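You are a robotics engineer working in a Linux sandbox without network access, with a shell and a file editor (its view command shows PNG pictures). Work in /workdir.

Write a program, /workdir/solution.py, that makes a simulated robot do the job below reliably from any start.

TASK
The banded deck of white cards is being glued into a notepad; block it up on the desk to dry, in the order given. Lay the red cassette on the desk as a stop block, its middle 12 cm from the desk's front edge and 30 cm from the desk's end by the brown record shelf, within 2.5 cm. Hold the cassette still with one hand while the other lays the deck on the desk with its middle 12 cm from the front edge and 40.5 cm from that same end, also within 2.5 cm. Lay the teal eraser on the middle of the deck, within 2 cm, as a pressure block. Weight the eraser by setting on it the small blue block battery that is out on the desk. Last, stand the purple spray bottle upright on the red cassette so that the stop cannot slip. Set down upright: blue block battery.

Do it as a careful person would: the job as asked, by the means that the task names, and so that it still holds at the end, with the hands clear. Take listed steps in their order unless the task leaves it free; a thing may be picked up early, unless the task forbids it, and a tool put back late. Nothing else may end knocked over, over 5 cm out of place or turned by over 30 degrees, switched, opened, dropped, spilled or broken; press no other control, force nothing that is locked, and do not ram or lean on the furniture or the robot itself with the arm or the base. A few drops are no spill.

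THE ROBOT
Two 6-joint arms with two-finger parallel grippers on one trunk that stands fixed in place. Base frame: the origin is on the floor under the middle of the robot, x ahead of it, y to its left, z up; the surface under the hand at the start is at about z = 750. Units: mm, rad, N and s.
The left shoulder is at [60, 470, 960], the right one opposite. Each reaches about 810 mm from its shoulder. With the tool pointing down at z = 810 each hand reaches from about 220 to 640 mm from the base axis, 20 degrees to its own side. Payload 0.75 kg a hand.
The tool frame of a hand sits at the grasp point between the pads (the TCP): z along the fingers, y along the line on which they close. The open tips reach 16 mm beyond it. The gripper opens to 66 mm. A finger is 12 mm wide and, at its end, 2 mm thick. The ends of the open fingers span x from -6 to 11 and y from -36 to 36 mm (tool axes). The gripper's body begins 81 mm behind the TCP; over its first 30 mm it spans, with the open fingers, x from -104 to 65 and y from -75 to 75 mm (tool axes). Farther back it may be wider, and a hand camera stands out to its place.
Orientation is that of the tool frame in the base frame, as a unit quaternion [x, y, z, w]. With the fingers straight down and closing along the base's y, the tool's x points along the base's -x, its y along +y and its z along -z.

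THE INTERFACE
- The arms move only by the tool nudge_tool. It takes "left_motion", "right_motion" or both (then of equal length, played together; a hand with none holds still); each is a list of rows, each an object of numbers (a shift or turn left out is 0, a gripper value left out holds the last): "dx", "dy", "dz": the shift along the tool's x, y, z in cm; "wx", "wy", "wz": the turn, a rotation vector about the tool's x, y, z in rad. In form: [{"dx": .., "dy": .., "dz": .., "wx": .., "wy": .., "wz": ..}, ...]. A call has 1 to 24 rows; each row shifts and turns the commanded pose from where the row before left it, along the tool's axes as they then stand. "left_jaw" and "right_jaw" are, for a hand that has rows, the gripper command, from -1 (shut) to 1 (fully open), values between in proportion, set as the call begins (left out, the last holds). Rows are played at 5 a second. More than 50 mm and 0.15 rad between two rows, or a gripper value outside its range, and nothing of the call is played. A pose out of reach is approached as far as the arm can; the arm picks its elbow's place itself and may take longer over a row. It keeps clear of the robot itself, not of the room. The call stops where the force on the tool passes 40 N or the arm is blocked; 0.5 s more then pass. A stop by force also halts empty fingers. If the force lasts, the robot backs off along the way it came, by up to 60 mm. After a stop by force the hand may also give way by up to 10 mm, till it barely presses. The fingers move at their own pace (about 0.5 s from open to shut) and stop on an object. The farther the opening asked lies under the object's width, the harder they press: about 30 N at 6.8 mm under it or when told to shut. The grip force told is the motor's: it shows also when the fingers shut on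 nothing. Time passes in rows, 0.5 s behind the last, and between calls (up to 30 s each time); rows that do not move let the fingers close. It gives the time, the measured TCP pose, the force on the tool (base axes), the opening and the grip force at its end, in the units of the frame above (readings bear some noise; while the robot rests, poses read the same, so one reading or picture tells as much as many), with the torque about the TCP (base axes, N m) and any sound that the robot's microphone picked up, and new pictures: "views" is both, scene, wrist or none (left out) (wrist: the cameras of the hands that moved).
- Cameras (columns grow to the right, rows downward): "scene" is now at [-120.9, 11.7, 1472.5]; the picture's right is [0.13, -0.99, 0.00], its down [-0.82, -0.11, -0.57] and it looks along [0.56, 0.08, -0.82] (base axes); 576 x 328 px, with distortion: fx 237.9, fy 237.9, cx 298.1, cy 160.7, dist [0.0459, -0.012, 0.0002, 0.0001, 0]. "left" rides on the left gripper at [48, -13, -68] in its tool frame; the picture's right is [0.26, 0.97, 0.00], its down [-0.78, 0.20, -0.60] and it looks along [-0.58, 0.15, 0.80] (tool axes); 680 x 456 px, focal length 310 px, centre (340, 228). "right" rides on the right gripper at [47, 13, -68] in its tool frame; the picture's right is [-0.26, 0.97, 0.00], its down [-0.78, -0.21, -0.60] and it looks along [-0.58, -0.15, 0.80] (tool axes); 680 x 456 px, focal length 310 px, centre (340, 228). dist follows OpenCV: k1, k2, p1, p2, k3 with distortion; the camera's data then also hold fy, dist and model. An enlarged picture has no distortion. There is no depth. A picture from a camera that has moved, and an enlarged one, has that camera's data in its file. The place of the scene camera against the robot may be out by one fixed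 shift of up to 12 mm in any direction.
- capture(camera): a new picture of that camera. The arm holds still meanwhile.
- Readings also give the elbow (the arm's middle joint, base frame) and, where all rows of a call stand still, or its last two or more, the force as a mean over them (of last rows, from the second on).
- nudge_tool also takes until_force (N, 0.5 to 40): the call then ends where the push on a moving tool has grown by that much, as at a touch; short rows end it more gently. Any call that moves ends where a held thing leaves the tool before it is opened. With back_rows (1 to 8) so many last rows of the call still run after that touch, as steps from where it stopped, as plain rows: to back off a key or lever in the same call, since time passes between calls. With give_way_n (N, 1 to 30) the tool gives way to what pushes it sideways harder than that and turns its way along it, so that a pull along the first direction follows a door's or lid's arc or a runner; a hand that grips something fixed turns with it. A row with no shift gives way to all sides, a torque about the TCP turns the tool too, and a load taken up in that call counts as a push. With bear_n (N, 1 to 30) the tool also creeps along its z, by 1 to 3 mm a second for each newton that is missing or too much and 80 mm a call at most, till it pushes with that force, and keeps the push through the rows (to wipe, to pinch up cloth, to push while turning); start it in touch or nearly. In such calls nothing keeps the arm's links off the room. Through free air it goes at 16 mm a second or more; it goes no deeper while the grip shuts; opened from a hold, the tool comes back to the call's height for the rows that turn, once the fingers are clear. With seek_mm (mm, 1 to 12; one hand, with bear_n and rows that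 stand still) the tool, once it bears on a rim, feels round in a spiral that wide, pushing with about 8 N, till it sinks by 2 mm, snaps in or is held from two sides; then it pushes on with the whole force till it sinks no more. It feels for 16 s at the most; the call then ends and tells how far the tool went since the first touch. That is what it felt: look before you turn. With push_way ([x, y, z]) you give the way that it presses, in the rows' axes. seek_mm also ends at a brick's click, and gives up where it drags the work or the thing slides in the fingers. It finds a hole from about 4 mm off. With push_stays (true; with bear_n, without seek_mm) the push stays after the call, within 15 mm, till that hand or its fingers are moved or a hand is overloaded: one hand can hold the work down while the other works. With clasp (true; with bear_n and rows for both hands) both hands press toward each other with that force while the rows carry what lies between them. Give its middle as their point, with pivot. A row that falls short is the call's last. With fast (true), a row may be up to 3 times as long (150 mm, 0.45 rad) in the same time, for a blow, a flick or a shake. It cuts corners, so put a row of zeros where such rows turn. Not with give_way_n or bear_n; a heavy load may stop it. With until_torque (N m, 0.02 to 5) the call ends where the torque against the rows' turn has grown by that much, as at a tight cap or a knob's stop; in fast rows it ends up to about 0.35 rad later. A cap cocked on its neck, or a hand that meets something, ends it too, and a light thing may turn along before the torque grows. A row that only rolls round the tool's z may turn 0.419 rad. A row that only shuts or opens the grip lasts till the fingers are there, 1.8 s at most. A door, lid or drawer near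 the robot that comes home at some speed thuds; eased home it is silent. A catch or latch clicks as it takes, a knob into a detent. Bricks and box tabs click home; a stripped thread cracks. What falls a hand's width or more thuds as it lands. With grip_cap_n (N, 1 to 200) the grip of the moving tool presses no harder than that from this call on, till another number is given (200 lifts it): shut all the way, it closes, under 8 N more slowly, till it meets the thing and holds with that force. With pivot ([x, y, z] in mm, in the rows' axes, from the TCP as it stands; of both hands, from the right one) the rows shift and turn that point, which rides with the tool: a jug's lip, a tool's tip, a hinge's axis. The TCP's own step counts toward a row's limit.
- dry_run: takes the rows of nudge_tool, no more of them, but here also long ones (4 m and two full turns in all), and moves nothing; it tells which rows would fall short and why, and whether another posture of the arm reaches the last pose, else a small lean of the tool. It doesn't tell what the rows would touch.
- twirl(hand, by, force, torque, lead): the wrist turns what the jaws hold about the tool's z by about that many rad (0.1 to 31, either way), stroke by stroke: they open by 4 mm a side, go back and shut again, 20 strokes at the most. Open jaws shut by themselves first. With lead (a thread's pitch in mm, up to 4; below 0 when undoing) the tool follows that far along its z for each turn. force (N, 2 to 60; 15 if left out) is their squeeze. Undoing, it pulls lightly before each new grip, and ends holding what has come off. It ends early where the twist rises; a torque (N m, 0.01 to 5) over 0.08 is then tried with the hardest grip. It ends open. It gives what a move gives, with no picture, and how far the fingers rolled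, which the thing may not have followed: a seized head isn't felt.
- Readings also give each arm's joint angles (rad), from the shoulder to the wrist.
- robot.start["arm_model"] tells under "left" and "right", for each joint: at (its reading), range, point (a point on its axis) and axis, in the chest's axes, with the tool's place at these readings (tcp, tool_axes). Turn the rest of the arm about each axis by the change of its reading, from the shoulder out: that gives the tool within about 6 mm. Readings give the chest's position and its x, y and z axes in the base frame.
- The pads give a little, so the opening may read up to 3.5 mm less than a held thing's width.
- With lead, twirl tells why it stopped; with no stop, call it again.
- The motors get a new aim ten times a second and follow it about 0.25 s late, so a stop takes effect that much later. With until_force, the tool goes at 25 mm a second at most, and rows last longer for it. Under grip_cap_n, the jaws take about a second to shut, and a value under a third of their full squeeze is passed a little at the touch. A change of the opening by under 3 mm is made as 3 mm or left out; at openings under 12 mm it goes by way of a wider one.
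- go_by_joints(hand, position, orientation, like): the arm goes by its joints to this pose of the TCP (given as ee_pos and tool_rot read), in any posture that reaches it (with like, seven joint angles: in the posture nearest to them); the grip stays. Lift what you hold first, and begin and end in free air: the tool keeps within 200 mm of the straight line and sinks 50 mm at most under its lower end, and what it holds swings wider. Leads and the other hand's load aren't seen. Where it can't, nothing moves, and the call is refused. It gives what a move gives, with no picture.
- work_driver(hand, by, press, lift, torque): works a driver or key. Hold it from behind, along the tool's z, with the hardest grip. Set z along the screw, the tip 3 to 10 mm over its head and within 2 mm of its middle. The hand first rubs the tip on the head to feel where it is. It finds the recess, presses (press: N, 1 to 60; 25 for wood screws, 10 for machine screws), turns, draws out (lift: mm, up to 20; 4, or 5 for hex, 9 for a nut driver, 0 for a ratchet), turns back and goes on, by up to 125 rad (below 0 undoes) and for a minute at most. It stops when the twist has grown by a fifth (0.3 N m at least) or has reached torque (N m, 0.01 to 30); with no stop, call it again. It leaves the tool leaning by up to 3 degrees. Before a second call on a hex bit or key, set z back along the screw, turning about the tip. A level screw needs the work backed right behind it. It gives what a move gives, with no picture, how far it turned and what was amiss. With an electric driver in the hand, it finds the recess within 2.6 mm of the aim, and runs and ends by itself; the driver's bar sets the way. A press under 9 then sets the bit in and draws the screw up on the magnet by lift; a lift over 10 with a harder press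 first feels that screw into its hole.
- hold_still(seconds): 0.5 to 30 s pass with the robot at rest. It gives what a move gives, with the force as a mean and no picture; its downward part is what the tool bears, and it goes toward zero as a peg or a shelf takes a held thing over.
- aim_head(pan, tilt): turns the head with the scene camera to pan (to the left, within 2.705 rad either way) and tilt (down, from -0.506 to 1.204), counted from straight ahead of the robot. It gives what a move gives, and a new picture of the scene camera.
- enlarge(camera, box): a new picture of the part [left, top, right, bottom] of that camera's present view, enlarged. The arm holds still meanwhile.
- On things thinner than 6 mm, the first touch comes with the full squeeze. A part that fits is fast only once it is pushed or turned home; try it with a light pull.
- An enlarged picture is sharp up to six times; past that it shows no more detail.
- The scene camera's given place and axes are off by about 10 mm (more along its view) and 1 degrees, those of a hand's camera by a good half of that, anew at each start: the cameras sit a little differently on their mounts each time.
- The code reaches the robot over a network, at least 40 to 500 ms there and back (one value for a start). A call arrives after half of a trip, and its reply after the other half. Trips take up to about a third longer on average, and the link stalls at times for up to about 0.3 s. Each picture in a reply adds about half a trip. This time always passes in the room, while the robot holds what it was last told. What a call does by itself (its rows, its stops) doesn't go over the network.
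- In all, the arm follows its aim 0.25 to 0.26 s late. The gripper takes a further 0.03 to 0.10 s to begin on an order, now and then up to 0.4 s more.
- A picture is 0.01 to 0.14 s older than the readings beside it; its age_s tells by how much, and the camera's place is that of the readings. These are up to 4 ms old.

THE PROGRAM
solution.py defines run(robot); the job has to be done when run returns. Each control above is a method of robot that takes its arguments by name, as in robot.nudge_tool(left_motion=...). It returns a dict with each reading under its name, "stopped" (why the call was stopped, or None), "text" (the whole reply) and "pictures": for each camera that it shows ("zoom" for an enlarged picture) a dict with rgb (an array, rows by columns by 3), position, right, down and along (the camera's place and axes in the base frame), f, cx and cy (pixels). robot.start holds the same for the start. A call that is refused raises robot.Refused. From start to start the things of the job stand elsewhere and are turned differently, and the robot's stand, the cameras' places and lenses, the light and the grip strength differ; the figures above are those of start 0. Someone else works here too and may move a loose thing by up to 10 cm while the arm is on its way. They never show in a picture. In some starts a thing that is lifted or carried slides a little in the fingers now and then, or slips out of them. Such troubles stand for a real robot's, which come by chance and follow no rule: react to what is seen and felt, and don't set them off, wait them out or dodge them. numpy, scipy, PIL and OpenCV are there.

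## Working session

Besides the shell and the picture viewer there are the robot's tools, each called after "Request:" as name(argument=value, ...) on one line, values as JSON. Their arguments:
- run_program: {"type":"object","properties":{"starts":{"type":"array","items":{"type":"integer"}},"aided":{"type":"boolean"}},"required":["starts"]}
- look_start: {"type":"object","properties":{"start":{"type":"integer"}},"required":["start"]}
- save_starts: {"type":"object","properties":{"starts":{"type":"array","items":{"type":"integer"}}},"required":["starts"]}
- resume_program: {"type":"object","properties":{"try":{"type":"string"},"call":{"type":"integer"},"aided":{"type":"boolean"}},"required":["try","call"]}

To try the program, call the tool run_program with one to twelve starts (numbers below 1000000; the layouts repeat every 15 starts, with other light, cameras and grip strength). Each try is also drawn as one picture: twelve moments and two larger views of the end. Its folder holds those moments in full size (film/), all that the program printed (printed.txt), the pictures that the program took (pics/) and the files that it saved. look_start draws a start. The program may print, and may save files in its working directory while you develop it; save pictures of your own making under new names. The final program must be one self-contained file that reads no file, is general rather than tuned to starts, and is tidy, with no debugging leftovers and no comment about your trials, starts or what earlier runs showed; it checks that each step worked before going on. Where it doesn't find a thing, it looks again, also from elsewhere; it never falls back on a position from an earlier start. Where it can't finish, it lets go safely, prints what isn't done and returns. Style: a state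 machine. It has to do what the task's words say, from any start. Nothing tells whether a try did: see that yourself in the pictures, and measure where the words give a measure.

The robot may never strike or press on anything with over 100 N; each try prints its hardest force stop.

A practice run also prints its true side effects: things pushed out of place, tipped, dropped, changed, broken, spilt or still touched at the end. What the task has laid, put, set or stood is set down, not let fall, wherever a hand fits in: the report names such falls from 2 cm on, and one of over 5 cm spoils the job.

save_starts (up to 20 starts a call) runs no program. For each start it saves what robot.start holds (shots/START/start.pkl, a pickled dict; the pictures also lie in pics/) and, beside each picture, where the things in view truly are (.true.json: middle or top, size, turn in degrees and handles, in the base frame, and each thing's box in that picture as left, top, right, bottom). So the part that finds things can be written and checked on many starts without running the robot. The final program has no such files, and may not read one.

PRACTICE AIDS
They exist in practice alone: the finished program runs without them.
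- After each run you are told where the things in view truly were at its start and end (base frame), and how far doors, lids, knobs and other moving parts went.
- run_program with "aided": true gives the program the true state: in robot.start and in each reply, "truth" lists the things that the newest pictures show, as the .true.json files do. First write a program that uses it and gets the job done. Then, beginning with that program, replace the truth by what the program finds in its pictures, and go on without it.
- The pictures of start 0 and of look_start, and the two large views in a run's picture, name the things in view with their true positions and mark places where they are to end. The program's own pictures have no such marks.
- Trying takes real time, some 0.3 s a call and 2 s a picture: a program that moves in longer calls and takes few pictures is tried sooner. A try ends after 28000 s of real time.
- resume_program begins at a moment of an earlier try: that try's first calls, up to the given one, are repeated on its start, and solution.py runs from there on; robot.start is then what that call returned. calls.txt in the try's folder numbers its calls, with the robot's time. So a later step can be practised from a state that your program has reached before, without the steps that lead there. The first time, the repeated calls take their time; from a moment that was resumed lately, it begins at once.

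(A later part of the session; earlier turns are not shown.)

```bash
cd /workdir; cat src/00_head.py src/10_geometry.py src/20_view.py src/30_things.py
```

```text
"""Blocks up a glued deck of cards on the desk: stop block, deck, pressure block and weights.

Units are mm, rad and N. Poses are 4 x 4 matrices in the robot's base frame.
"""
import copy
import itertools
import math
from dataclasses import dataclass, replace
from enum import Enum, auto
from functools import cached_property

import cv2
import numpy as np
from scipy.ndimage import maximum_filter
from scipy.optimize import least_squares
from scipy.spatial import ConvexHull
from scipy.spatial.transform import Rotation


class Setback(Exception):
    """A step did not work out; the job looks at the desk again and retries."""


# ---------------------------------------------------------------- geometry

X, Y, Z = 0, 1, 2


def turn(axis, angle):
    """Pose (or stack of poses) that turns about a coordinate axis."""
    angle = np.asarray(angle, float)
    pose = np.tile(np.eye(4), angle.shape + (1, 1))
    a, b = (axis + 1) % 3, (axis + 2) % 3
    pose[..., a, a] = pose[..., b, b] = np.cos(angle)
    pose[..., b, a] = np.sin(angle)
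    pose[..., a, b] = -np.sin(angle)
    return pose


def shift(x=0.0, y=0.0, z=0.0):
    """Pose (or stack of poses) that only shifts."""
    offset = np.stack(np.broadcast_arrays(x, y, z), -1)
    pose = np.tile(np.eye(4), offset.shape[:-1] + (1, 1))
    pose[..., :3, 3] = offset
    return pose


def twist(step):
    """Pose from a shift and a rotation vector, six numbers in all."""
    pose = shift(*step[:3])
    pose[:3, :3] = Rotation.from_rotvec(step[3:]).as_matrix()
    return pose


def between(start, end):
    """The six numbers that lead from one pose to another, along the first one's axes."""
    step = np.linalg.solve(start, end)
    return np.r_[step[:3, 3], Rotation.from_matrix(step[:3, :3]).as_rotvec()]


def sweep(start, end, spin=0.0, count=20):
    """Poses along the straight line between two poses; spin is a part of the turn, taken about the vertical."""
    share = np.linspace(0, 1, count)
    rest = between(start, turn(Z, -spin) @ end)[3:]
    poses = turn(Z, spin * share) @ start
    poses[:, :3, :3] = poses[:, :3, :3] @ Rotation.from_rotvec(share[:, None] * rest).as_matrix()
    poses[:, :3, 3] = np.linspace(start[:3, 3], end[:3, 3], count)
    return poses


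def apply(pose, points):
    """Points carried by a pose (or by each of a stack of poses)."""
    return np.asarray(points, float) @ np.swapaxes(pose[..., :3, :3], -1, -2) + pose[..., None, :3, 3]


def yaw_of(pose):
    return math.atan2(pose[1, 0], pose[0, 0])


def upright(pose):
    """The level pose with the same origin and heading."""
    return shift(*pose[:3, 3]) @ turn(Z, yaw_of(pose))


def is_lying(pose):
    return pose[Z, Z] < 0.7


def pointing(yaw, lean, roll=0.0):
    """Orientation of a tool that points down, leaning about its closing line and then across it."""
    return turn(Z, yaw) @ turn(X, roll) @ turn(Y, math.pi - np.asarray(lean))


def unit(vectors):
    return vectors / np.maximum(np.linalg.norm(vectors, axis=-1, keepdims=True), 1e-9)


def block(xs, ys, zs):
    """Corner points of a block."""
    return np.array(list(itertools.product(xs, ys, zs)), float)


@dataclass
class Solid:
    """A block with rounded edges, to keep clear of."""
    pose: np.ndarray
    half: np.ndarray
    radius: float = 0.0

    @classmethod
    def spanning(cls, xs, ys, zs, frame=np.eye(4)):
        bounds = np.array([xs, ys, zs], float)
        return cls(frame @ shift(*bounds.mean(1)), np.ptp(bounds, axis=1) / 2)

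    def corners(self):
        return apply(self.pose, block(*zip(-self.half - 0.8 * self.radius, self.half + 0.8 * self.radius)))

    def top(self):
        return self.corners()[:, Z].max()

    def distance(self, points):
        outside = np.abs((points - self.pose[:3, 3]) @ self.pose[:3, :3]) - self.half
        beyond = np.maximum(outside, 0)
        return np.sqrt(np.einsum("...i,...i", beyond, beyond)) + np.minimum(outside.max(-1), 0) - self.radius


def clearance(centres, radii, solids, enough=80.0):
    """Least distance from a set of balls (or from each of a stack of sets) to the solids."""
    least = np.full(centres.shape[:-2], enough)
    low, high = centres.reshape(-1, 3).min(0), centres.reshape(-1, 3).max(0)
    for solid in solids:
        corners, reach = solid.corners(), enough + np.max(radii)
        if (corners.max(0) + reach > low).all() and (corners.min(0) - reach < high).all():
            least = np.minimum(least, (solid.distance(centres) - radii).min(-1))
    return least


def crowding(room, margin):
    """A cost that grows as the room falls below the margin."""
    return np.maximum(1 - room / margin, 0) ** 2


# ---------------------------------------------------------------- arm kinematics

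DESK_HEIGHT = 750.0
HANDS = ("left", "right")
UPPER_ARM = (60.0, 0.0, 300.0)
FOREARM = 300.0
WRIST_TO_TOOL = 199.7
OPENING = 66.0
TIP = np.array([3.3, 0.0, 15.5])  # middle of the line on which the fingertips meet, tool frame


class Linkage:
    """One arm's links, and how its true joint angles and camera differ from the readings."""

    # joint offsets, sag of shoulder and elbow, camera shift, camera turn
    ERROR_SPREAD = np.r_[np.radians([2, 1.5, 2, 5, 3, 3, 0.6, 0.6]), 8, 8, 12, np.radians([0.7] * 3)]

    def __init__(self, hand, start):
        self.side = 1 if hand == "left" else -1
        self.shoulder = np.add(start["arm_model"][hand]["point"][1], start["chest position"])
        tool = self.frames(joints_in(start, hand))[2]
        self.drawn_mount = np.linalg.solve(tool, camera_pose_in(start["pictures"][hand]))
        self.error = np.zeros(len(self.ERROR_SPREAD))

    def frames(self, q):
        """Poses of elbow, wrist and tool at these joint angles."""
        q = np.moveaxis(np.asarray(q, float), -1, 0)
        elbow = shift(*self.shoulder) @ turn(Z, -self.side * q[0]) @ turn(Y, q[1]) @ shift(*UPPER_ARM)
        wrist = elbow @ turn(Y, q[2]) @ shift(z=FOREARM)
        tool = wrist @ turn(Z, -self.side * q[3]) @ turn(Y, q[4]) @ turn(Z, -self.side * q[5])
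        return elbow, wrist, tool @ shift(z=WRIST_TO_TOOL)

    def solve(self, tool):
        """Joint angles for a tool pose, elbow up; NaN where it is out of reach."""
        wrist = tool[..., :3, 3] - WRIST_TO_TOOL * tool[..., :3, Z] - self.shoulder
        x, y, z = np.moveaxis(wrist, -1, 0)
        upper, crank = np.linalg.norm(UPPER_ARM), math.atan2(UPPER_ARM[0], UPPER_ARM[2])
        with np.errstate(invalid="ignore"):
            bend = np.arccos((x * x + y * y + z * z - upper ** 2 - FOREARM ** 2) / (2 * upper * FOREARM))
            azimuth = np.arctan2(y, x)
            lift = np.arctan2(np.hypot(x, y), z) - crank
            lift -= np.arctan2(FOREARM * np.sin(bend), upper + FOREARM * np.cos(bend))
            rest = turn(Y, -lift - bend - crank) @ turn(Z, -azimuth) @ tool
            return np.stack([-self.side * azimuth, lift, bend + crank,
                             -self.side * np.arctan2(rest[..., 1, 2], rest[..., 0, 2]),
                             np.arccos(np.clip(rest[..., 2, 2], -1, 1)),
                             -self.side * np.arctan2(rest[..., 2, 1], -rest[..., 2, 0])], -1)

    def deviation(self, q):
        """True joint angles less the motors' ones."""
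        forearm = np.sin(q[..., 1] + q[..., 2])
        deviation = np.zeros_like(q) + self.error[:6]
        deviation[..., 1] += self.error[6] * (np.sin(q[..., 1] + 0.2) + forearm) * 0.6
        deviation[..., 2] += self.error[7] * forearm
        return deviation

    def true_tool(self, q):
        return self.frames(q + self.deviation(q))[2]

    def motor_angles(self, tool):
        q = self.solve(tool)
        return q - self.deviation(q - self.deviation(q))

    def mount(self):
        """The camera's pose in the tool frame."""
        return self.drawn_mount @ twist(self.error[8:])

    def camera(self, q):
        return self.true_tool(q) @ self.mount()


class Head:
    """How the scene camera's true pose differs from the one that comes with its pictures."""

    ERROR_SPREAD = np.r_[10, 10, 14, np.radians([1.2] * 3)]

    def __init__(self):
        self.error = np.zeros(len(self.ERROR_SPREAD))

    def camera(self, given):
        return given @ twist(self.error)


def joints_in(reply, hand):
    return np.delete(np.array(reply[hand + "_joint angles"], float), 2)


def camera_pose_in(picture):
    pose = shift(*picture["position"])
    axes = np.column_stack([picture[axis] for axis in ("right", "down", "along")])
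    pose[:3, :3] = Rotation.from_matrix(axes).as_matrix()
    return pose


# ---------------------------------------------------------------- pictures

# Colour cues: weights on the white-balanced channels, and the least step that counts as an edge.
CUES = {
    "light": ((1 / 3, 1 / 3, 1 / 3), 0.025),
    "desk": ((1 / 3, 1 / 3, 1 / 3), 0.15),
    "label": ((0.0, 1.0, 0.0), 0.25),
    "tan": ((0.5, 0.5, -1.0), 0.03),
    "red": ((1.0, -1.0, 0.0), 0.06),
    "teal": ((-1.0, 0.7, 0.3), 0.06),
    "blue": ((-0.7, -0.3, 1.0), 0.05),
    "metal": ((0.7, 0.3, -1.0), 0.08),
    "purple": ((0.2, -1.0, 0.8), 0.05),
    "orange": ((1.0, 0.0, -1.0), 0.1),
}

# Colours under white light: direction in RGB, how far it may stray, and the least brightness.
COLOURS = {
    "white": ((0.575, 0.577, 0.580), 0.035, 0.4),
    "tan": ((0.615, 0.590, 0.523), 0.024, 0.4),
    "red": ((0.817, 0.433, 0.382), 0.10, 0.08),
    "teal": ((0.309, 0.646, 0.698), 0.10, 0.1),
    "blue": ((0.398, 0.525, 0.752), 0.09, 0.1),
    "purple": ((0.518, 0.414, 0.749), 0.085, 0.08),
    "orange": ((0.793, 0.552, 0.257), 0.09, 0.15),
}

# Outline of a finger in the tool frame: x, y outward from its pad, z.
FINGER_END = np.array([[8.2, 0, 14.7], [-1.5, 0, 14.7], [8.2, 2.4, 14.7], [-1.5, 2.4, 14.7]])
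FINGER_SLOPE = np.array([[0.206, 0.096, -1], [-0.351, 0.096, -1], [0.206, 0.426, -1], [-0.351, 0.426, -1]])
FINGER_ROOT = np.array([[24, 7, -58], [-27, 7, -58], [24, 30, -58], [-27, 30, -58]])
PAD_INSET = 0.3


def finger_points(points, side, gap):
    """Points of the finger on one side (1 or -1) of the tool, at this opening."""
    return (points + [0, gap / 2 - PAD_INSET, 0]) * [1, side, 1]


class View:
    """A picture with the camera that took it."""

    def __init__(self, picture, mounting, reading, gap=None):
        self.rgb = picture["rgb"]
        self.focal = picture["f"]
        self.centre = np.array([picture["cx"], picture["cy"]]) - 0.5
        self.mounting, self.reading, self.gap = mounting, reading, gap
        self.update()
        pixels = self.rgb[::4, ::4].reshape(-1, 3).astype(float)
        level = pixels.sum(1)
        white = np.median(pixels[(level >= np.percentile(level, 75)) & (level <= np.percentile(level, 95))], 0)
        self.balanced = (self.rgb / white).astype(np.float32)
        self.smooth = cv2.blur(self.balanced, (3, 3))

    def update(self):
        """Takes up the present calibration."""
        self.pose = self.mounting.camera(self.reading)
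        self.position = self.pose[:3, 3]
        self.hidden = np.zeros(self.rgb.shape[:2], np.uint8)
        if self.gap is not None:
            tool, knuckle = self.mounting.true_tool(self.reading), FINGER_END + 45 * FINGER_SLOPE
            self.hidden = self.without(apply(tool, finger_points(piece, side, self.gap)) for side in (1, -1)
                                       for piece in (np.r_[FINGER_END, knuckle], np.r_[knuckle, FINGER_ROOT])).hidden

    def without(self, bodies):
        """The same view with these convex bodies masked out."""
        view = copy.copy(self)
        view.hidden = self.hidden.copy()
        for body in bodies:
            if self.depth(body).max() > 10:
                outline = cv2.convexHull(self.project(body).round().astype(np.int32))
                cv2.fillConvexPoly(view.hidden, outline, 1)
                cv2.polylines(view.hidden, [outline], True, 1, 7)
        return view

    def depth(self, points):
        return (points - self.position) @ self.pose[:3, Z]

    def project(self, points):
        local = (points - self.position) @ self.pose[:3, :3]
        return local[..., :2] / np.maximum(local[..., 2:], 5.0) * self.focal + self.centre

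    def bearings(self, pixels):
        """Unit rays through pixels, in the camera's axes."""
        return unit(np.c_[(np.atleast_2d(pixels) - self.centre) / self.focal, np.ones(len(np.atleast_2d(pixels)))])

    def on_plane(self, pixels, height):
        """Where the rays through pixels meet a level plane."""
        rays = self.bearings(pixels) @ self.pose[:3, :3].T
        return self.position + rays * ((height - self.position[Z]) / np.minimum(rays[:, Z:], -0.02))

    def shows(self, pixels):
        """Which pixels lie in the picture and are not masked out."""
        rows, columns = self.hidden.shape
        u, v = np.moveaxis(np.round(pixels).astype(int), -1, 0)
        inside = (u > 1) & (v > 1) & (u < columns - 2) & (v < rows - 2)
        return inside & (self.hidden[np.clip(v, 0, rows - 1), np.clip(u, 0, columns - 1)] == 0)


def colour_share(views, colour, places):
    """For a 2-D array of places, the share of the views that show this colour there."""
    direction, tolerance, least = COLOURS[colour]
    votes, voters = 0.1, 0.25
    for view in views:
        pixels = view.project(places)
        rgb, seen = sample(view.smooth, pixels), view.shows(pixels)
        likeness = np.clip(2 - np.linalg.norm(unit(rgb) - direction, axis=-1) / tolerance, 0, 1)
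        votes, voters = votes + likeness * (rgb.mean(-1) > least) * seen, voters + seen
    return (votes / voters).astype(np.float32)


def sample(image, pixels):
    """Interpolated values of an image at a 2-D array of pixel positions."""
    return cv2.remap(image, pixels.astype(np.float32), None, cv2.INTER_LINEAR, borderMode=cv2.BORDER_REPLICATE)


# ---------------------------------------------------------------- calibration


def fingertip_edges(views):
    """Measures the open fingers' outline in a hand's pictures.

    Returns the edges of the finger model (tool frame) and a pixel seen on each.
    """
    view, linkage = views[0], views[0].mounting
    shade = np.minimum(np.sort([v.balanced.mean(2) for v in views], 0)[-2:].mean(0), 0.8)
    edges, signs = [], []
    for side in (-1, 1):
        end, back = (finger_points(FINGER_END + length * FINGER_SLOPE, side, OPENING) for length in (0, 22))
        for a, b in ((back[2], end[2]), (end[0], end[1]), (end[1], back[1])):
            edges += [(a + t * (b - a), a + (t + 0.01) * (b - a)) for t in np.linspace(0.2, 0.8, 7)]
            signs += [-side] * 7
    edges = np.array(edges)
    offsets = block(np.arange(-16, 17), np.arange(-16, 17), np.arange(-28, 29, 2))
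    local = apply(np.linalg.inv(linkage.drawn_mount), edges) - offsets[:, None, None]
    pixels = local[..., :2] / local[..., 2:] * view.focal + view.centre
    normals = unit(pixels[:, :, 1] - pixels[:, :, 0]) @ [[0, -1], [1, 0]] * np.array(signs)[:, None]
    soft = cv2.GaussianBlur(shade, (0, 0), 2.0)
    best = (sample(soft, pixels[:, :, 0] + 3 * normals) - sample(soft, pixels[:, :, 0] - 3 * normals)).sum(1).argmax()
< truncated lines 376-476 >
...f_width)], float)


class Outline:
    """Spots along the edges of convex parts, each with the colour cue that its part shows.

    cover: lowest and highest corner of a block that hides what lies behind it.
    """

    def __init__(self, spacing, parts, cover=None):
        self.cover, spots = cover, []
        for cue, corners in parts:
            hull = ConvexHull(corners)
            normals = hull.equations[:, :3]
            for (face, k), other in np.ndenumerate(hull.neighbors):
                a, b = corners[np.delete(hull.simplices[face], k)]
                length = np.linalg.norm(b - a)
                if other > face and length > 1 and normals[face] @ normals[other] < 0.9999:
                    count = math.ceil(length / spacing)
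                    spots += [(a + (b - a) * (i + 0.5) / count, (b - a) / length, normals[face], normals[other],
                               length / count, *CUES[cue]) for i in range(count)]
        self.points, self.tangents, *self.faces, self.lengths, self.cues, self.steps = map(np.array, zip(*spots))

    def contour(self, poses, view):
        """The spots on a part's contour, for a stack of poses.

        Returns for each the index of its pose and of its spot, its place and the way outward.
        """
        eye = apply(np.linalg.inv(poses), [view.position])[:, 0]
        first, second = (eye @ face.T > (self.points * face).sum(1) for face in self.faces)
        pose, spot = np.nonzero(first != second)
        sight = eye[pose] - self.points[spot]
        if self.cover is not None:
            crossings = np.sort((np.array(self.cover)[:, None] - self.points[spot]) / (sight + 1e-9), 0)
            free = np.maximum(crossings[0].max(1), 0) > crossings[1].min(1)
            pose, spot, sight = pose[free], spot[free], sight[free]
        outward = unit(np.cross(self.tangents[spot], sight))
        outward *= np.sign((outward * (self.faces[0] + self.faces[1])[spot]).sum(1, keepdims=True))
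        places = np.einsum("nij,nj->ni", poses[pose, :3, :3], self.points[spot]) + poses[pose, :3, 3]
        return pose, spot, places, np.einsum("nij,nj->ni", poses[pose, :3, :3], outward)

    def profiles(self, view, spot, places, outward, offsets):
        """Each spot's cue at offsets across the contour, in least steps, and whether the view shows it."""
        pixels = view.project(places[:, None] + offsets[..., None] * outward[:, None])
        colours = np.concatenate([sample(view.balanced, pixels[i:i + 30000]) for i in range(0, len(pixels), 30000)])
        return np.einsum("nkc,nc->nk", colours, self.cues[spot]) / self.steps[spot, None], view.shows(pixels)

    def support(self, poses, views, width):
        """For each pose: the share of its contour that the views bear out, and the share that they show."""
        borne, shown, whole = np.full((3, len(poses)), 1e-6) * [[0], [1], [2]]
        for view in views:
            pose, spot, places, outward = self.contour(poses, view)
            offsets = np.maximum(width, 1.8 * view.depth(places) / view.focal)[:, None] * [-1, 1]
            values, seen = self.profiles(view, spot, places, outward, offsets)
            lengths = self.lengths[spot] * seen.all(1)
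            borne += np.bincount(pose, lengths * np.clip(values[:, 0] - values[:, 1], -0.5, 1), len(poses))
            shown += np.bincount(pose, lengths, len(poses))
            whole += np.bincount(pose, self.lengths[spot], len(poses)) / len(views)
        return borne / (shown + 0.1 * whole), shown / whole

    def edges(self, pose, view, reach):
        """Looks across the contour for the true edges. Returns places, ways outward, offsets and their scatter."""
        _, spot, places, outward = self.contour(pose[None], view)
        pixel = np.maximum(view.depth(places), 20) / view.focal
        stride = np.maximum(reach / 14, 0.4 * pixel)
        values, seen = self.profiles(view, spot, places, outward, stride[:, None] * np.arange(-20, 21))
        drop = cv2.filter2D(values, -1, EDGE_KERNEL, borderType=cv2.BORDER_REPLICATE)
        clear = cv2.erode(seen.astype(np.uint8), np.ones((1, 7)))
        nearness = np.exp(-0.5 * (np.arange(-20, 21) / 12) ** 2)
        peaks = (drop >= np.roll(drop, 1, 1)) & (drop >= np.roll(drop, -1, 1))
        merit = np.sqrt(np.clip(drop, 0, 6)) * nearness * clear * peaks
        best, rows = 4 + merit[:, 4:-4].argmax(1), np.arange(len(spot))
        before, peak, after = (drop[rows, best + k] for k in (-1, 0, 1))
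        offsets = stride * (best - 20 + 0.5 * (before - after) / np.minimum(before - 2 * peak + after, -1e-6))
        good = (merit[rows, best] > 0) & (peak > 0.4)
        scatter = np.hypot(0.25, 0.6 * pixel) * np.sqrt(20 / self.lengths[spot] / np.clip(peak, 0.4, 1))
        return places[good], outward[good], offsets[good], scatter[good]

    def fit(self, pose, views, freedom, anchor=None, reaches=(12, 8, 5, 3, 2, 2)):
        """Moves a pose onto the edges seen. freedom: how far it may shift and turn along the anchor's axes."""
        anchor = shift(*pose[:3, 3]) if anchor is None else anchor
        within, step = np.linalg.solve(anchor, pose), np.zeros(6)
        for reach in reaches:
            found = [self.edges(pose, view, reach) for view in views]
            places, outward, offsets, scatter = (np.concatenate(column) for column in zip(*found))
            centre = (anchor @ twist(step))[:3, 3]
            slopes = np.c_[outward @ anchor[:3, :3], np.cross(places - centre, outward) @ anchor[:3, :3]]
            change = np.zeros(6)
            for _ in range(4):
                doubt = 1 + ((offsets - slopes @ change) / np.maximum(reach / 3, scatter / 2)) ** 2
                weighted = slopes.T / (scatter * doubt) ** 2
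                change = np.linalg.solve(weighted @ slopes + np.diag(freedom ** -2),
                                         weighted @ offsets - step / freedom ** 2)
            step += change
            pose = anchor @ twist(step) @ within
        return pose


EDGE_KERNEL = np.array([[0.05, 0.14, 0.26, 0.33, 0.22, 0, -0.22, -0.33, -0.26, -0.14, -0.05]])
RESTING = np.array([60, 60, 1.0, 0.002, 0.002, 1.0])
GRIPPED = np.array([0.7, 0.7, 10, 0.002, 0.002, 0.01])


def straight_in(depth):
    """Stops on the way to a grasp, seen from it, beginning where the fingertips are clear of the thing."""
    return shift(z=[-depth, 16 - depth, 0])


def tilting_in(side, width):
    """Stops on the way round a flat thing almost as wide as the opening: the finger on one side goes down
    beside it and nudges it along while the other swings down."""
    pivot, slack = TIP + [0, side * OPENING / 2, 0], (OPENING - width) / 2
    outward, angle, back = np.array([(0, 0, 30), (8 - slack, 0.23, 12), (8 - slack, 0.23, 0), (-6, 0.23, 0),
                                     (1.5 * slack - 12, 0, 0)]).T
    return shift(y=side * outward) @ shift(*pivot) @ turn(X, side * angle) @ shift(*-pivot) @ shift(z=-back)


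def tools_at(places, bite, yaws=(0, 180), leans=range(-50, 51, 10)):
    """Poses of a tool whose fingertips reach a bite beyond a place; angles in degrees."""
    return np.array([shift(*place) @ pointing(*np.radians([yaw, lean])) @ shift(*-TIP) @ shift(z=bite)
                     for place in places for yaw in yaws for lean in leans])


@dataclass(eq=False)
class Grip:
    """A way to take a thing."""
    tools: np.ndarray  # the poses that the tool may have in the thing's frame
    width: float  # what the fingers close on
    opening: float
    way_in: np.ndarray
    cost: float = 0.0


def wide_grips(tools, width, cost=0.0):
    return [Grip(tools, width, OPENING, tilting_in(side, width), cost) for side in (1, -1)]


@dataclass(eq=False)
class Thing:
    """A thing's looks and build, in its own frame: the origin under its middle, x along its length."""
    name: str
    size: tuple
    outline: Outline
    patches: list  # colours, and the places that have them
    grips: list
    blocks: tuple = ()  # its bulk, if that is not just its size
    stances: tuple = ()  # other ways in which it may come to lie

    YAWS = turn(Z, np.arange(36) * math.pi / 18)
    CELL = 3.0

    def solids(self, pose):
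        length, width, height = self.size
        whole = [((-length / 2, length / 2), (-width / 2, width / 2), (0, height))]
        return [Solid.spanning(*bounds, pose) for bounds in self.blocks or whole]

    @cached_property
    def bulk(self):
        """Points all through the thing, 20 mm apart at most."""
        return np.concatenate([
            apply(solid.pose, block(*(np.linspace(-h, h, math.ceil(h / 10) + 1) for h in solid.half)))
            for solid in self.solids(np.eye(4))])

    def foot(self, pose):
        """The height of its lowest point."""
        return apply(pose, self.bulk)[..., Z].min(-1)

    def colour_fit(self, views, x, y, level, stance):
        """How well the patches match the views, for every yaw at every cell of a grid."""
        layers, merit = {}, 1.0
        for colour, places in self.patches:
            share = 0
            for place in apply(stance, places):
                key = colour, round(place[Z])
                if key not in layers:
                    layers[key] = colour_share(views, colour, np.dstack([x, y, np.full(x.shape, level + key[1])]))
                cells = np.round(apply(self.YAWS, [place])[:, 0] / self.CELL).astype(int)
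                share = share + np.array([np.roll(layers[key], (-b, -a), (0, 1)) for a, b, _ in cells]) / len(places)
            merit = merit * (0.1 + 0.9 * share)
        return merit

    def find(self, views, area, level, stance=np.eye(4)):
        """The pose at this level, within the area, that fits the views best, and how well it does (up to 1)."""
        x, y = np.meshgrid(*(np.arange(low - 60, high + 60, self.CELL) for low, high in area))
        merit = self.colour_fit(views, x, y, level, stance)
        merit[:, :20] = merit[:, -20:] = merit[..., :20] = merit[..., -20:] = 0
        merit = maximum_filter(merit, 3, mode="wrap") * 0.5 + merit * 0.5
        peaks = np.argwhere(merit == maximum_filter(merit, (3, 7, 7), mode="wrap"))
        peaks = peaks[np.argsort(-merit[tuple(peaks.T)])[:24]]
        around = shift(*block((-4, 0, 4), (-4, 0, 4), (0,)).T)[:, None] @ turn(Z, [-0.09, 0, 0.09])
        trials = []
        for yaw, row, column in peaks:
            poses = shift(x[row, column], y[row, column], level) @ self.YAWS[yaw] @ around.reshape(-1, 4, 4) @ stance
            centre = apply(poses[0], [(0, 0, self.size[Z] / 2)])[0]
            best = sorted(views, key=lambda view: (not view.shows(view.project(centre)),
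                                                   abs(view.depth(centre) / view.focal - 0.6)))[:6]
            support = self.outline.support(poses, best[:3], 3.0)[0] * merit[yaw, row, column] ** 0.5
            trials.append((support.max(), poses[support.argmax()], best))
        trials.sort(key=lambda trial: -trial[0])
        fits = np.array([self.outline.fit(pose, best, RESTING) for _, pose, best in trials[:6]])
        flat = fits @ np.linalg.inv(stance)
        cell = np.c_[np.arctan2(flat[:, 1, 0], flat[:, 0, 0]) * 18 / math.pi,
                     (flat[:, [Y, X], 3] - (y[0, 0], x[0, 0])) / self.CELL].round().astype(int) % merit.shape
        quality = self.outline.support(fits, views, 1.5)[0] * merit[tuple(cell.T)] ** 0.25
        return fits[quality.argmax()], quality.max()


CASSETTE = Thing(
    "cassette", (100, 64, 9.5),
    Outline(6, [("red", block((-49.4, 49.4), (-31.4, 31.4), (0.3, 9))),
                ("label", plate((-44.4, 44.4), (-7.1, 27.6), 9))]),
    [("red", block((-44, -22, 0, 22, 44), (-19, -28), (9,))),
     ("red", np.r_[block((-47, 47), (-5, 10, 25), (9,)), block((-25, 0, 25), (29.5,), (9,))]),
     ("white", np.r_[block((-40, 40), (-3, 22), (9,)), block((-20, 20), (24,), (9,))])],
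    wide_grips(tools_at([(0, 0, 5.5)], 3), 64))
DECK = Thing(
    "deck", (100, 58, 11),
    Outline(6, [("light", plate((-49.8, 49.8), (-29, 29), 11)), ("tan", block((24.3, 35.8), (-29, 29), (2, 11)))]),
    [("tan", block((27, 33), (-25, -12, 0, 12, 25), (11,))),
     ("white", block((19, 41), (-24, -10, 10, 24), (11,))),
     ("white", block((-45, -15), (-23, 23), (11,)))],
    wide_grips(tools_at([(0, 0, 5.8)], 3), 58))
ERASER = Thing(
    "eraser", (62, 22, 12),
    Outline(4, [("teal", block((-29.7, 7.7), (-10.8, 10.8), (1.5, 11.7))),
                ("light", plate((7.7, 29.8), (-10.4, 10.4), 11.4))]),
    [("teal", block((-27, -16, -6, 5), (-8, 8), (11,))), ("white", block((12, 26), (-7, 7), (11,)))],
    [Grip(tools_at([(0, 0, 6.2)], 3), 22, 54, straight_in(31)),
     Grip(tools_at([(x, 0, 6.2) for x in (-14, 0, 14)], 3), 22, 38, straight_in(31), cost=2.0),
     *wide_grips(tools_at([(0, 0, 6.2)], 3, yaws=(90, 270)), 61, cost=4.0)])
BATTERY = Thing(
    "battery", (26, 18, 48),
    Outline(4, [("blue", np.r_[block((-12.8, 12.8), (-6.5, 6.5), (0.5, 45)),
                               block((-10.8, 10.8), (-8.4, 8.4), (0.5, 45))]),
                ("metal", rings((2.9, 2.9, 45), (2.9, 2.9, 48), count=8) + [-6.4, 0, 0]),
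                ("metal", rings((4.2, 4.2, 45), (4.2, 4.2, 48), count=8) + [6.4, 0, 0])]),
    [("blue", block((-10, 10), (-5, 5), (4, 22, 42)))],
    [Grip(tools_at([(0, 0, 28)], 5, (0, 180), range(-90, 91, 10)), 17.5, 50, straight_in(48)),
     Grip(tools_at([(0, 0, 28)], 5, (90, 270), range(-90, 91, 10)), 26, 58, straight_in(48), cost=0.5)],
    stances=(shift(0, 24, 8.5) @ turn(X, math.pi / 2), shift(-24, 0, 13) @ turn(Y, math.pi / 2)))
BOTTLE = Thing(
    "bottle", (80, 52, 222),
    Outline(7, [("purple", rings((39, 25, 0), (40, 26, 75), (37, 24.5, 88), (13.5, 13.5, 135))),
                ("orange", rings((16.5, 16.5, 159), (16.5, 16.5, 178))),
                ("orange", block((-58.5, -45.5), (-7.8, 7.8), (204, 219))),
                ("orange", prism([(-44, 153), (-39, 153), (-46.5, 172), (-40, 172)], 7.5)),
                ("orange", prism([(-46.5, 172), (-40, 172), (-41, 196), (-34, 196)], 7.5)),
                ("light", plate((-44.5, 26), (-11, 11), 222))],
            cover=((-44, -12, 194), (36, 12, 220))),
    [("purple", rings((34, 21, 5), (34, 21, 75), (16, 12, 115), count=6)),
     ("orange", np.r_[block((-55, -49), (-4, 4), (212,)), block((-42,), (-4, 4), (168,)),
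                      block((-12, 12), (0,), (168,))])],
    [Grip(tools_at([(0, 0, 204)], 12), 24, 56, straight_in(52)),
     Grip(np.r_[tools_at([(0, 0, 145)], 10, range(90, 271, 30), (75, 90)),
                tools_at([(0, 0, 145)], 10, range(-90, 91, 30), (-75, -90))], 27, 47, straight_in(50), cost=2.0)],
    blocks=(((-40, 40), (-26, 26), (0, 110)), ((-26, 26), (-19, 19), (110, 180)), ((-59, 42), (-13, 13), (150, 223))),
    stances=tuple(shift(0, side * 100, 26) @ turn(X, side * math.pi / 2) for side in (1, -1)))
THINGS = (CASSETTE, DECK, ERASER, BATTERY, BOTTLE)
```

```bash
cd /workdir; sed -n 135,225p src/20_view.py; sed -n 1,22p src/30_things.py; cat src/40_arm.py
```

```text
    local = apply(np.linalg.inv(linkage.drawn_mount), edges) - offsets[:, None, None]
    pixels = local[..., :2] / local[..., 2:] * view.focal + view.centre
    normals = unit(pixels[:, :, 1] - pixels[:, :, 0]) @ [[0, -1], [1, 0]] * np.array(signs)[:, None]
    soft = cv2.GaussianBlur(shade, (0, 0), 2.0)
    best = (sample(soft, pixels[:, :, 0] + 3 * normals) - sample(soft, pixels[:, :, 0] - 3 * normals)).sum(1).argmax()
    expected, normals = pixels[best], normals[best]
    steps = np.arange(-6, 6.01, 0.25)
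    slope = np.diff(sample(shade, expected[:, :1] + steps[:, None] * normals[:, None]), axis=1).clip(0) ** 4
    found = slope @ (steps[1:] + steps[:-1]) / 2 / (slope.sum(1) + 1e-12)
    return edges, expected[:, 0] + found[:, None] * normals


def matched_rays(views):
    """Finds the same spots in pairs of pictures. Returns the pictures' indices and the two bearings."""
    sift = cv2.SIFT_create(contrastThreshold=0.012, enable_precise_upscale=True)
    features = []
    for view in views:
        free = cv2.erode(1 - view.hidden, np.ones((11, 11)))
        spots, looks = sift.detectAndCompute(cv2.cvtColor(view.rgb, cv2.COLOR_RGB2GRAY), free)
        looks = np.ones((0, 128)) if looks is None else np.sqrt(looks / looks.sum(1, keepdims=True))
        features.append((view.bearings(np.reshape([spot.pt for spot in spots], (-1, 2))), looks))
    indices, bearings = [], []
    for a, b in itertools.combinations(range(len(views)), 2):
        likeness = features[a][1] @ features[b][1].T
        if min(likeness.shape) < 8 or np.linalg.norm(views[a].position - views[b].position) < 25:
            continue
        best = likeness.argmax(1)
        second, first = np.sqrt(np.maximum(1 - np.partition(likeness, -2, 1)[:, -2:], 0)).T
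        good = np.nonzero((likeness.argmax(0)[best] == np.arange(len(best))) & (first < 0.78 * second))[0]
        indices += [(a, b)] * len(good)
        bearings += zip(features[a][0][good], features[b][0][best[good]])
    return np.reshape(indices, (-1, 2)), np.reshape(bearings, (-1, 2, 3))


def calibrate(views):
    """Finds the errors of arms and cameras: rays to the same spot must meet, and the fingers lie where seen.

    Returns the number of matches that agree, for each mounting.
    """
    mountings = list(dict.fromkeys(view.mounting for view in views))
    spread = np.concatenate([m.ERROR_SPREAD for m in mountings])
    splits = np.cumsum([len(m.ERROR_SPREAD) for m in mountings])[:-1]
    hands = [[v for v in views if v.mounting is m] for m in mountings if isinstance(m, Linkage)]
    fingers = [(own[0], *fingertip_edges(own)) for own in hands]

    def adopt(x):
        for mounting, error in zip(mountings, np.split(x * spread, splits)):
            mounting.error = error

    def finger_misfit():
        misfit = []
        for view, edges, pixels in fingers:
            local = apply(np.linalg.inv(view.mounting.mount()), edges)
            misfit.append((unit(np.cross(local[:, 0], local[:, 1])) * view.bearings(pixels)).sum(1) * view.focal)
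        return np.concatenate(misfit)

    def meet(indices, bearings):
        """By how many pixels the rays miss each other, and where they meet."""
        poses = np.array([view.mounting.camera(view.reading) for view in views])[indices]
        a, b = np.einsum("nkij,nkj->kni", poses[..., :3, :3], bearings)
        base = poses[:, 1, :3, 3] - poses[:, 0, :3, 3]
        across, normal_a, normal_b = np.cross(a, b), np.cross(base, a), np.cross(base, b)
        miss = (base * across).sum(1) / np.sqrt((normal_a ** 2 + normal_b ** 2).sum(1) + 1e-9)
        distance = (normal_b * across).sum(1) / ((across ** 2).sum(1) + 1e-9)
        return miss * views[-1].focal, poses[:, 0, :3, 3] + a * distance[:, None]

    def soften(misfit, scale):
        return np.sign(misfit) * np.sqrt(np.log1p((misfit / scale) ** 2))

    def solve(misfit, x):
        def residuals(x):
            adopt(x)
            return np.r_[misfit(), soften(finger_misfit(), 2.0) * 3, x]
        x = least_squares(residuals, x, max_nfev=15).x
        adopt(x)
        for view in views:
            view.update()
        return x

    x = solve(finger_misfit, np.zeros(len(spread)))
    indices, bearings = matched_rays(views)
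    pairs = indices @ [len(views), 1]
    for scale in (12.0, 4.0, 1.5, 0.7):
        miss, spots = meet(indices, bearings)
        keep = (np.abs(miss) < 3 * scale) & (np.abs(spots[:, Z] - DESK_HEIGHT - 40) < 70 + 12 * scale)
        weight = np.minimum(1.0, 15 / np.bincount(pairs[keep], minlength=len(views) ** 2)[pairs[keep]]) ** 0.5
        x = solve(lambda: weight * soften(meet(indices[keep], bearings[keep])[0], scale), x)
    agreeing = indices[np.abs(meet(indices, bearings)[0]) < 1.0].ravel()
    return {m: sum(views[i].mounting is m for i in agreeing) for m in mountings}


# ---------------------------------------------------------------- the things of the job


def plate(xs, ys, z):
    return block(xs, ys, (z - 0.1, z))


def rings(*sections, count=24):
    """Points on level ellipses, each given by its two half axes and its height."""
    angles = np.arange(count) * 2 * math.pi / count
    return np.array([(a * math.cos(t), b * math.sin(t), z) for a, b, z in sections for t in angles])


def prism(profile, half_width):
    return np.array([(x, y, z) for x, z in profile for y in (-half_width, half_width)], float)


class Outline:
    """Spots along the edges of convex parts, each with the colour cue that its part shows.

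    cover: lowest and highest corner of a block that hides what lies behind it.
    """
# ---------------------------------------------------------------- moving an arm

JOINT_RANGE = np.array([[-2.95, -1.7, 0.62, -2.9, 0.22, -2.9], [2.95, 1.12, 3.0, 2.9, 2.1, 2.9]])
FINGER_BALLS = [(4, -3, 9), (7, -20, 14), (10, -40, 22), (10, -62, 25)]  # outward from the pad, z, radius
BODY_BALLS = [(0, y, -93, 20) for y in (-60, -30, 0, 30, 60)] + [
    (52, -13, -76, 19), (52, 13, -76, 19), (-5, 0, -120, 34), (-50, 0, -122, 22), (-82, 0, -122, 30),
    (0, 0, -165, 33), (0, 0, -200, 38)]
FOREARM_BALLS = [(0, 0, -z, 40) for z in (55, 110, 170, 235, 300)]
PARKING = {"left": shift(200, 420, 1100) @ pointing(-0.5, 0.0), "right": shift(250, -450, 1080) @ pointing(0.5, 0.0)}
PATH_STEPS = 50


def softness(q):
    """How far each joint sags from its command under the arm's weight, and how far friction makes it trail."""
    strain = math.sin(q[1] + 0.2) + 0.7 * math.sin(q[1] + q[2])
    return np.array([0, -18, -3, 0, 0, 0]) * strain * 1e-3, np.array([2.5, 8 + 6.5 * abs(strain), 5.5, 2, 2, 3]) * 1e-3


def bulges(low):
    """Offsets along a path that bend it aside and, unless it is to stay low, well upward."""
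    random, share = np.random.default_rng(1), np.linspace(0, 1, PATH_STEPS)
    offsets = [np.zeros((PATH_STEPS, 3))]
    for size in np.geomspace(20, 300, 120):
        knots = [0, random.uniform(0.1, 0.45), random.uniform(0.55, 0.9), 1]
        bends = size * (random.normal(0, 0.5, 3) + random.normal(0, 0.2, (2, 3)))
        bends[:, Z] = np.abs(bends[:, Z]) * (random.choice([0, 0, 0.1, 0.5]) if low else 1.5)
        offsets.append(np.column_stack([np.interp(share, knots, [0, *way, 0]) for way in bends.T]))
    return np.array(offsets)


@dataclass
class Load:
    """A thing in a hand, and its pose in the tool frame."""
    thing: Thing
    within: np.ndarray


class Arm:
    """One arm with its gripper and camera. Its poses are true ones, after calibration."""

    def __init__(self, robot, hand):
        self.robot, self.hand = robot, hand
        self.linkage = Linkage(hand, robot.start)
        self.load = None
        self.read(robot.start)
        self.aim = self.q + softness(self.q)[0]  # the motor angles that are commanded
        self.drift = np.zeros(6)  # what softness() does not explain

    def read(self, reply):
        self.q, self.gap = joints_in(reply, self.hand), reply[self.hand + "_finger_gap"]

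    @property
    def pose(self):
        return self.linkage.true_tool(self.q)

    # -- reach and room

    def angles(self, poses):
        """Motor angles for poses, and how far they stay inside the joints' range (below 0: out of reach)."""
        q = self.linkage.motor_angles(poses)
        spare = np.minimum(q - JOINT_RANGE[0], JOINT_RANGE[1] - q).min(-1)
        return np.nan_to_num(q), np.nan_to_num(spare, nan=-1.0)

    def balls(self, q, gap=None):
        """Centres and radii of balls that fill hand and forearm; without a gap, the fingers are left out."""
        _, wrist, tool = self.linkage.frames(q + self.linkage.deviation(q))
        fingers = [] if gap is None else [(0, side * (gap / 2 + out), z, radius)
                                          for side in (1, -1) for out, z, radius in FINGER_BALLS]
        hand, forearm = np.array(fingers + BODY_BALLS, float), np.array(FOREARM_BALLS, float)
        centres = np.concatenate([apply(tool, hand[:, :3]), apply(wrist, forearm[:, :3])], -2)
        return centres, np.r_[hand[:, 3], forearm[:, 3]]

    def solids(self, pose=None):
        """Hand and forearm as they are, or as they would be in a pose."""
        balls = self.balls(self.q, self.gap) if pose is None else self.balls(self.angles(pose)[0], OPENING)
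        return [Solid(shift(*centre), np.zeros(3), radius) for centre, radius in zip(*balls)]

    def direct_lines(self, start, goal, load):
        """The plainest ways between two poses. A load turns either way about the vertical and keeps its height."""
        if load is None:
            return self.linkage.true_tool(np.linspace(*self.angles(np.array([start, goal]))[0], PATH_STEPS))[None]
        spin = yaw_of(goal @ np.linalg.inv(start))
        lines = np.array([sweep(start, goal, way, PATH_STEPS)
                          for way in (spin, spin - math.copysign(2 * math.pi, spin))])
        feet = load.thing.foot(lines @ load.within)
        return shift(z=np.linspace(feet[0, 0], feet[0, -1], PATH_STEPS) - feet) @ lines

    def route(self, start, goal, solids, load=None, margin=30.0):
        """A path of motor angles between two poses that keeps clear of the solids, or None.

        A load stays low, and may pass close over what is lower still.
        """
        spare = self.angles(np.array([start, goal]))[1]
        if spare[1] < 0:
            return None
        lines = self.direct_lines(start, goal, load)
        for offsets in (np.zeros((1, PATH_STEPS, 3)), bulges(low=load is not None)):
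            poses = (shift(*np.moveaxis(offsets, -1, 0))[:, None] @ lines).reshape(-1, PATH_STEPS, 4, 4)
            paths, leeway = self.angles(poses)
            turns = np.abs(np.diff(paths, axis=1)).max(2)
            possible = (leeway.min(1) > min(spare[0], 0) - 0.04) & (turns.max(1) < 0.4)
            if not possible.any():
                continue
            poses, paths = poses[possible], paths[possible]
            steps = np.linalg.norm(np.diff(poses[..., :3, 3], axis=1), axis=-1) + 40 * turns[possible]
            cost = steps.sum(1)
            room = clearance(*self.balls(paths, self.gap if load is None else OPENING / 2), solids) / margin
            if load is not None:
                carried = apply(poses @ load.within, load.thing.bulk)
                feet = carried[..., Z].min(-1)
                tall = [solid for solid in solids if solid.top() > max(feet.min() - 4, solids[0].top())]
                room = np.minimum(room, clearance(carried, 0.0, tall) / (0.8 * margin))
                cost += 8 * (feet.mean(1) - feet.min())
            tightest = np.minimum(room[:, 0], room[:, -1])
            if len(offsets) == 1 and (room.min(1) < np.minimum(tightest, 1) - 0.1).all():
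                continue
            cost += 25 * (crowding(room[:, 1:], 1.0) * steps).sum(1)
            cost[room.min(1) < np.minimum(tightest - 0.1, 0.3)] = np.inf
            if cost.min() < np.inf:
                return paths[cost.argmin()]
        return None

    # -- motion

    def nudge(self, rows, **options):
        reply = self.robot.nudge_tool(**{self.hand + "_motion": rows}, **options)
        self.read(reply)
        if reply["stopped"]:
            self.aim = self.q
            raise Setback(reply["stopped"])
        return reply

    def follow(self, path, pace, rest=1):
        """Follows a path of motor angles, easing in and out; pace is the mean travel per row."""
        tools = self.linkage.frames(path)[2]
        steps = np.maximum(np.linalg.norm(np.diff(tools[:, :3, 3], axis=0), axis=1),
                           250 * np.linalg.norm(np.diff(tools[:, :3, :3], axis=0), axis=(1, 2)) / math.sqrt(2))
        travel = np.r_[0, np.cumsum(steps + 1e-6)]
        marks = travel[-1] * (1 - np.cos(np.linspace(0, math.pi, 2 + math.ceil(travel[-1] / pace)))) / 2
        wanted = np.column_stack([np.interp(marks, travel, joint) for joint in path.T])
        sag, play = softness(self.q)
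        lag = np.clip(self.aim - self.q - sag - self.drift, -play, play)
        self.drift, rows = self.aim - self.q - sag - lag, []
        for before, q in zip(np.vstack([self.q, wanted[1:-1]]), wanted[1:]):
            sag, play = softness(q)
            lag = np.clip(lag + 12 * (q - before), -play, play)
            rows += self.rows(self.aim, q + sag + self.drift + lag)
            self.aim = q + sag + self.drift + lag
        rows += [{}] * rest
        for first in range(0, len(rows), 24):
            self.nudge(rows[first:first + 24])

    def rows(self, start, end):
        """Rows that take the commanded pose from one set of motor angles to another."""
        step = between(*self.linkage.frames([start, end])[2])
        if np.linalg.norm(step[:3]) > 48 or np.linalg.norm(step[3:]) > 0.145:
            return self.rows(start, (start + end) / 2) + self.rows((start + end) / 2, end)
        return [dict(zip(("dx", "dy", "dz", "wx", "wy", "wz"), (step * [0.1, 0.1, 0.1, 1, 1, 1]).tolist()))]

    def travel(self, goal, solids, margin=30.0, short=0.0):
        """Goes to a pose, or till it is so far short of it, round whatever is in the way."""
        path = self.route(self.pose, goal, solids, self.load, margin)
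        if path is None:
            raise Setback(f"no free way for the {self.hand} hand")
        left = np.linalg.norm(self.linkage.true_tool(path)[:, :3, 3] - goal[:3, 3], axis=1)
        self.follow(path[:2 + np.nonzero(left >= short)[0][-1]], 22 if self.load is None else 12)

    def glide(self, *stops, pace=8, rest=1):
        """Goes in straight lines through poses."""
        path, spare = self.angles(np.concatenate([sweep(a, b) for a, b in zip((self.pose, *stops), stops)]))
        if spare.min() < -0.15 or np.abs(np.diff(path, axis=0)).max() > 0.5:
            raise Setback(f"out of reach for the {self.hand} hand")
        self.follow(path, pace, rest)

    def settle(self, goal, tolerance=1.8):
        """Goes to a pose and corrects what the soft joints leave."""
        for _ in range(3):
            self.glide(goal, rest=2)
            if np.linalg.norm(between(self.pose, goal)[:3]) < tolerance:
                break

    def press_down(self, force, rows, stay=False):
        """Creeps straight down till the hand bears on something with this force. Returns the view from there."""
        view = self.look(rows, bear_n=force, push_way=(-self.pose[Z, :3]).tolist(), push_stays=stay)
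        sag, play = softness(self.q)
        downward = self.angles(shift(z=-1) @ self.pose)[0] - self.q
        self.aim = self.q + sag + self.drift + np.clip(20 * downward, -play, play)
        return view

    def set_gap(self, gap):
        self.nudge([{}] * 3, **{self.hand + "_jaw": float(np.clip(2 * gap / OPENING - 1, -1, 1))})

    def look(self, rows=2, **options):
        picture = self.nudge([{}] * rows, views="wrist", **options)["pictures"][self.hand]
        return View(picture, self.linkage, self.q, self.gap)
```

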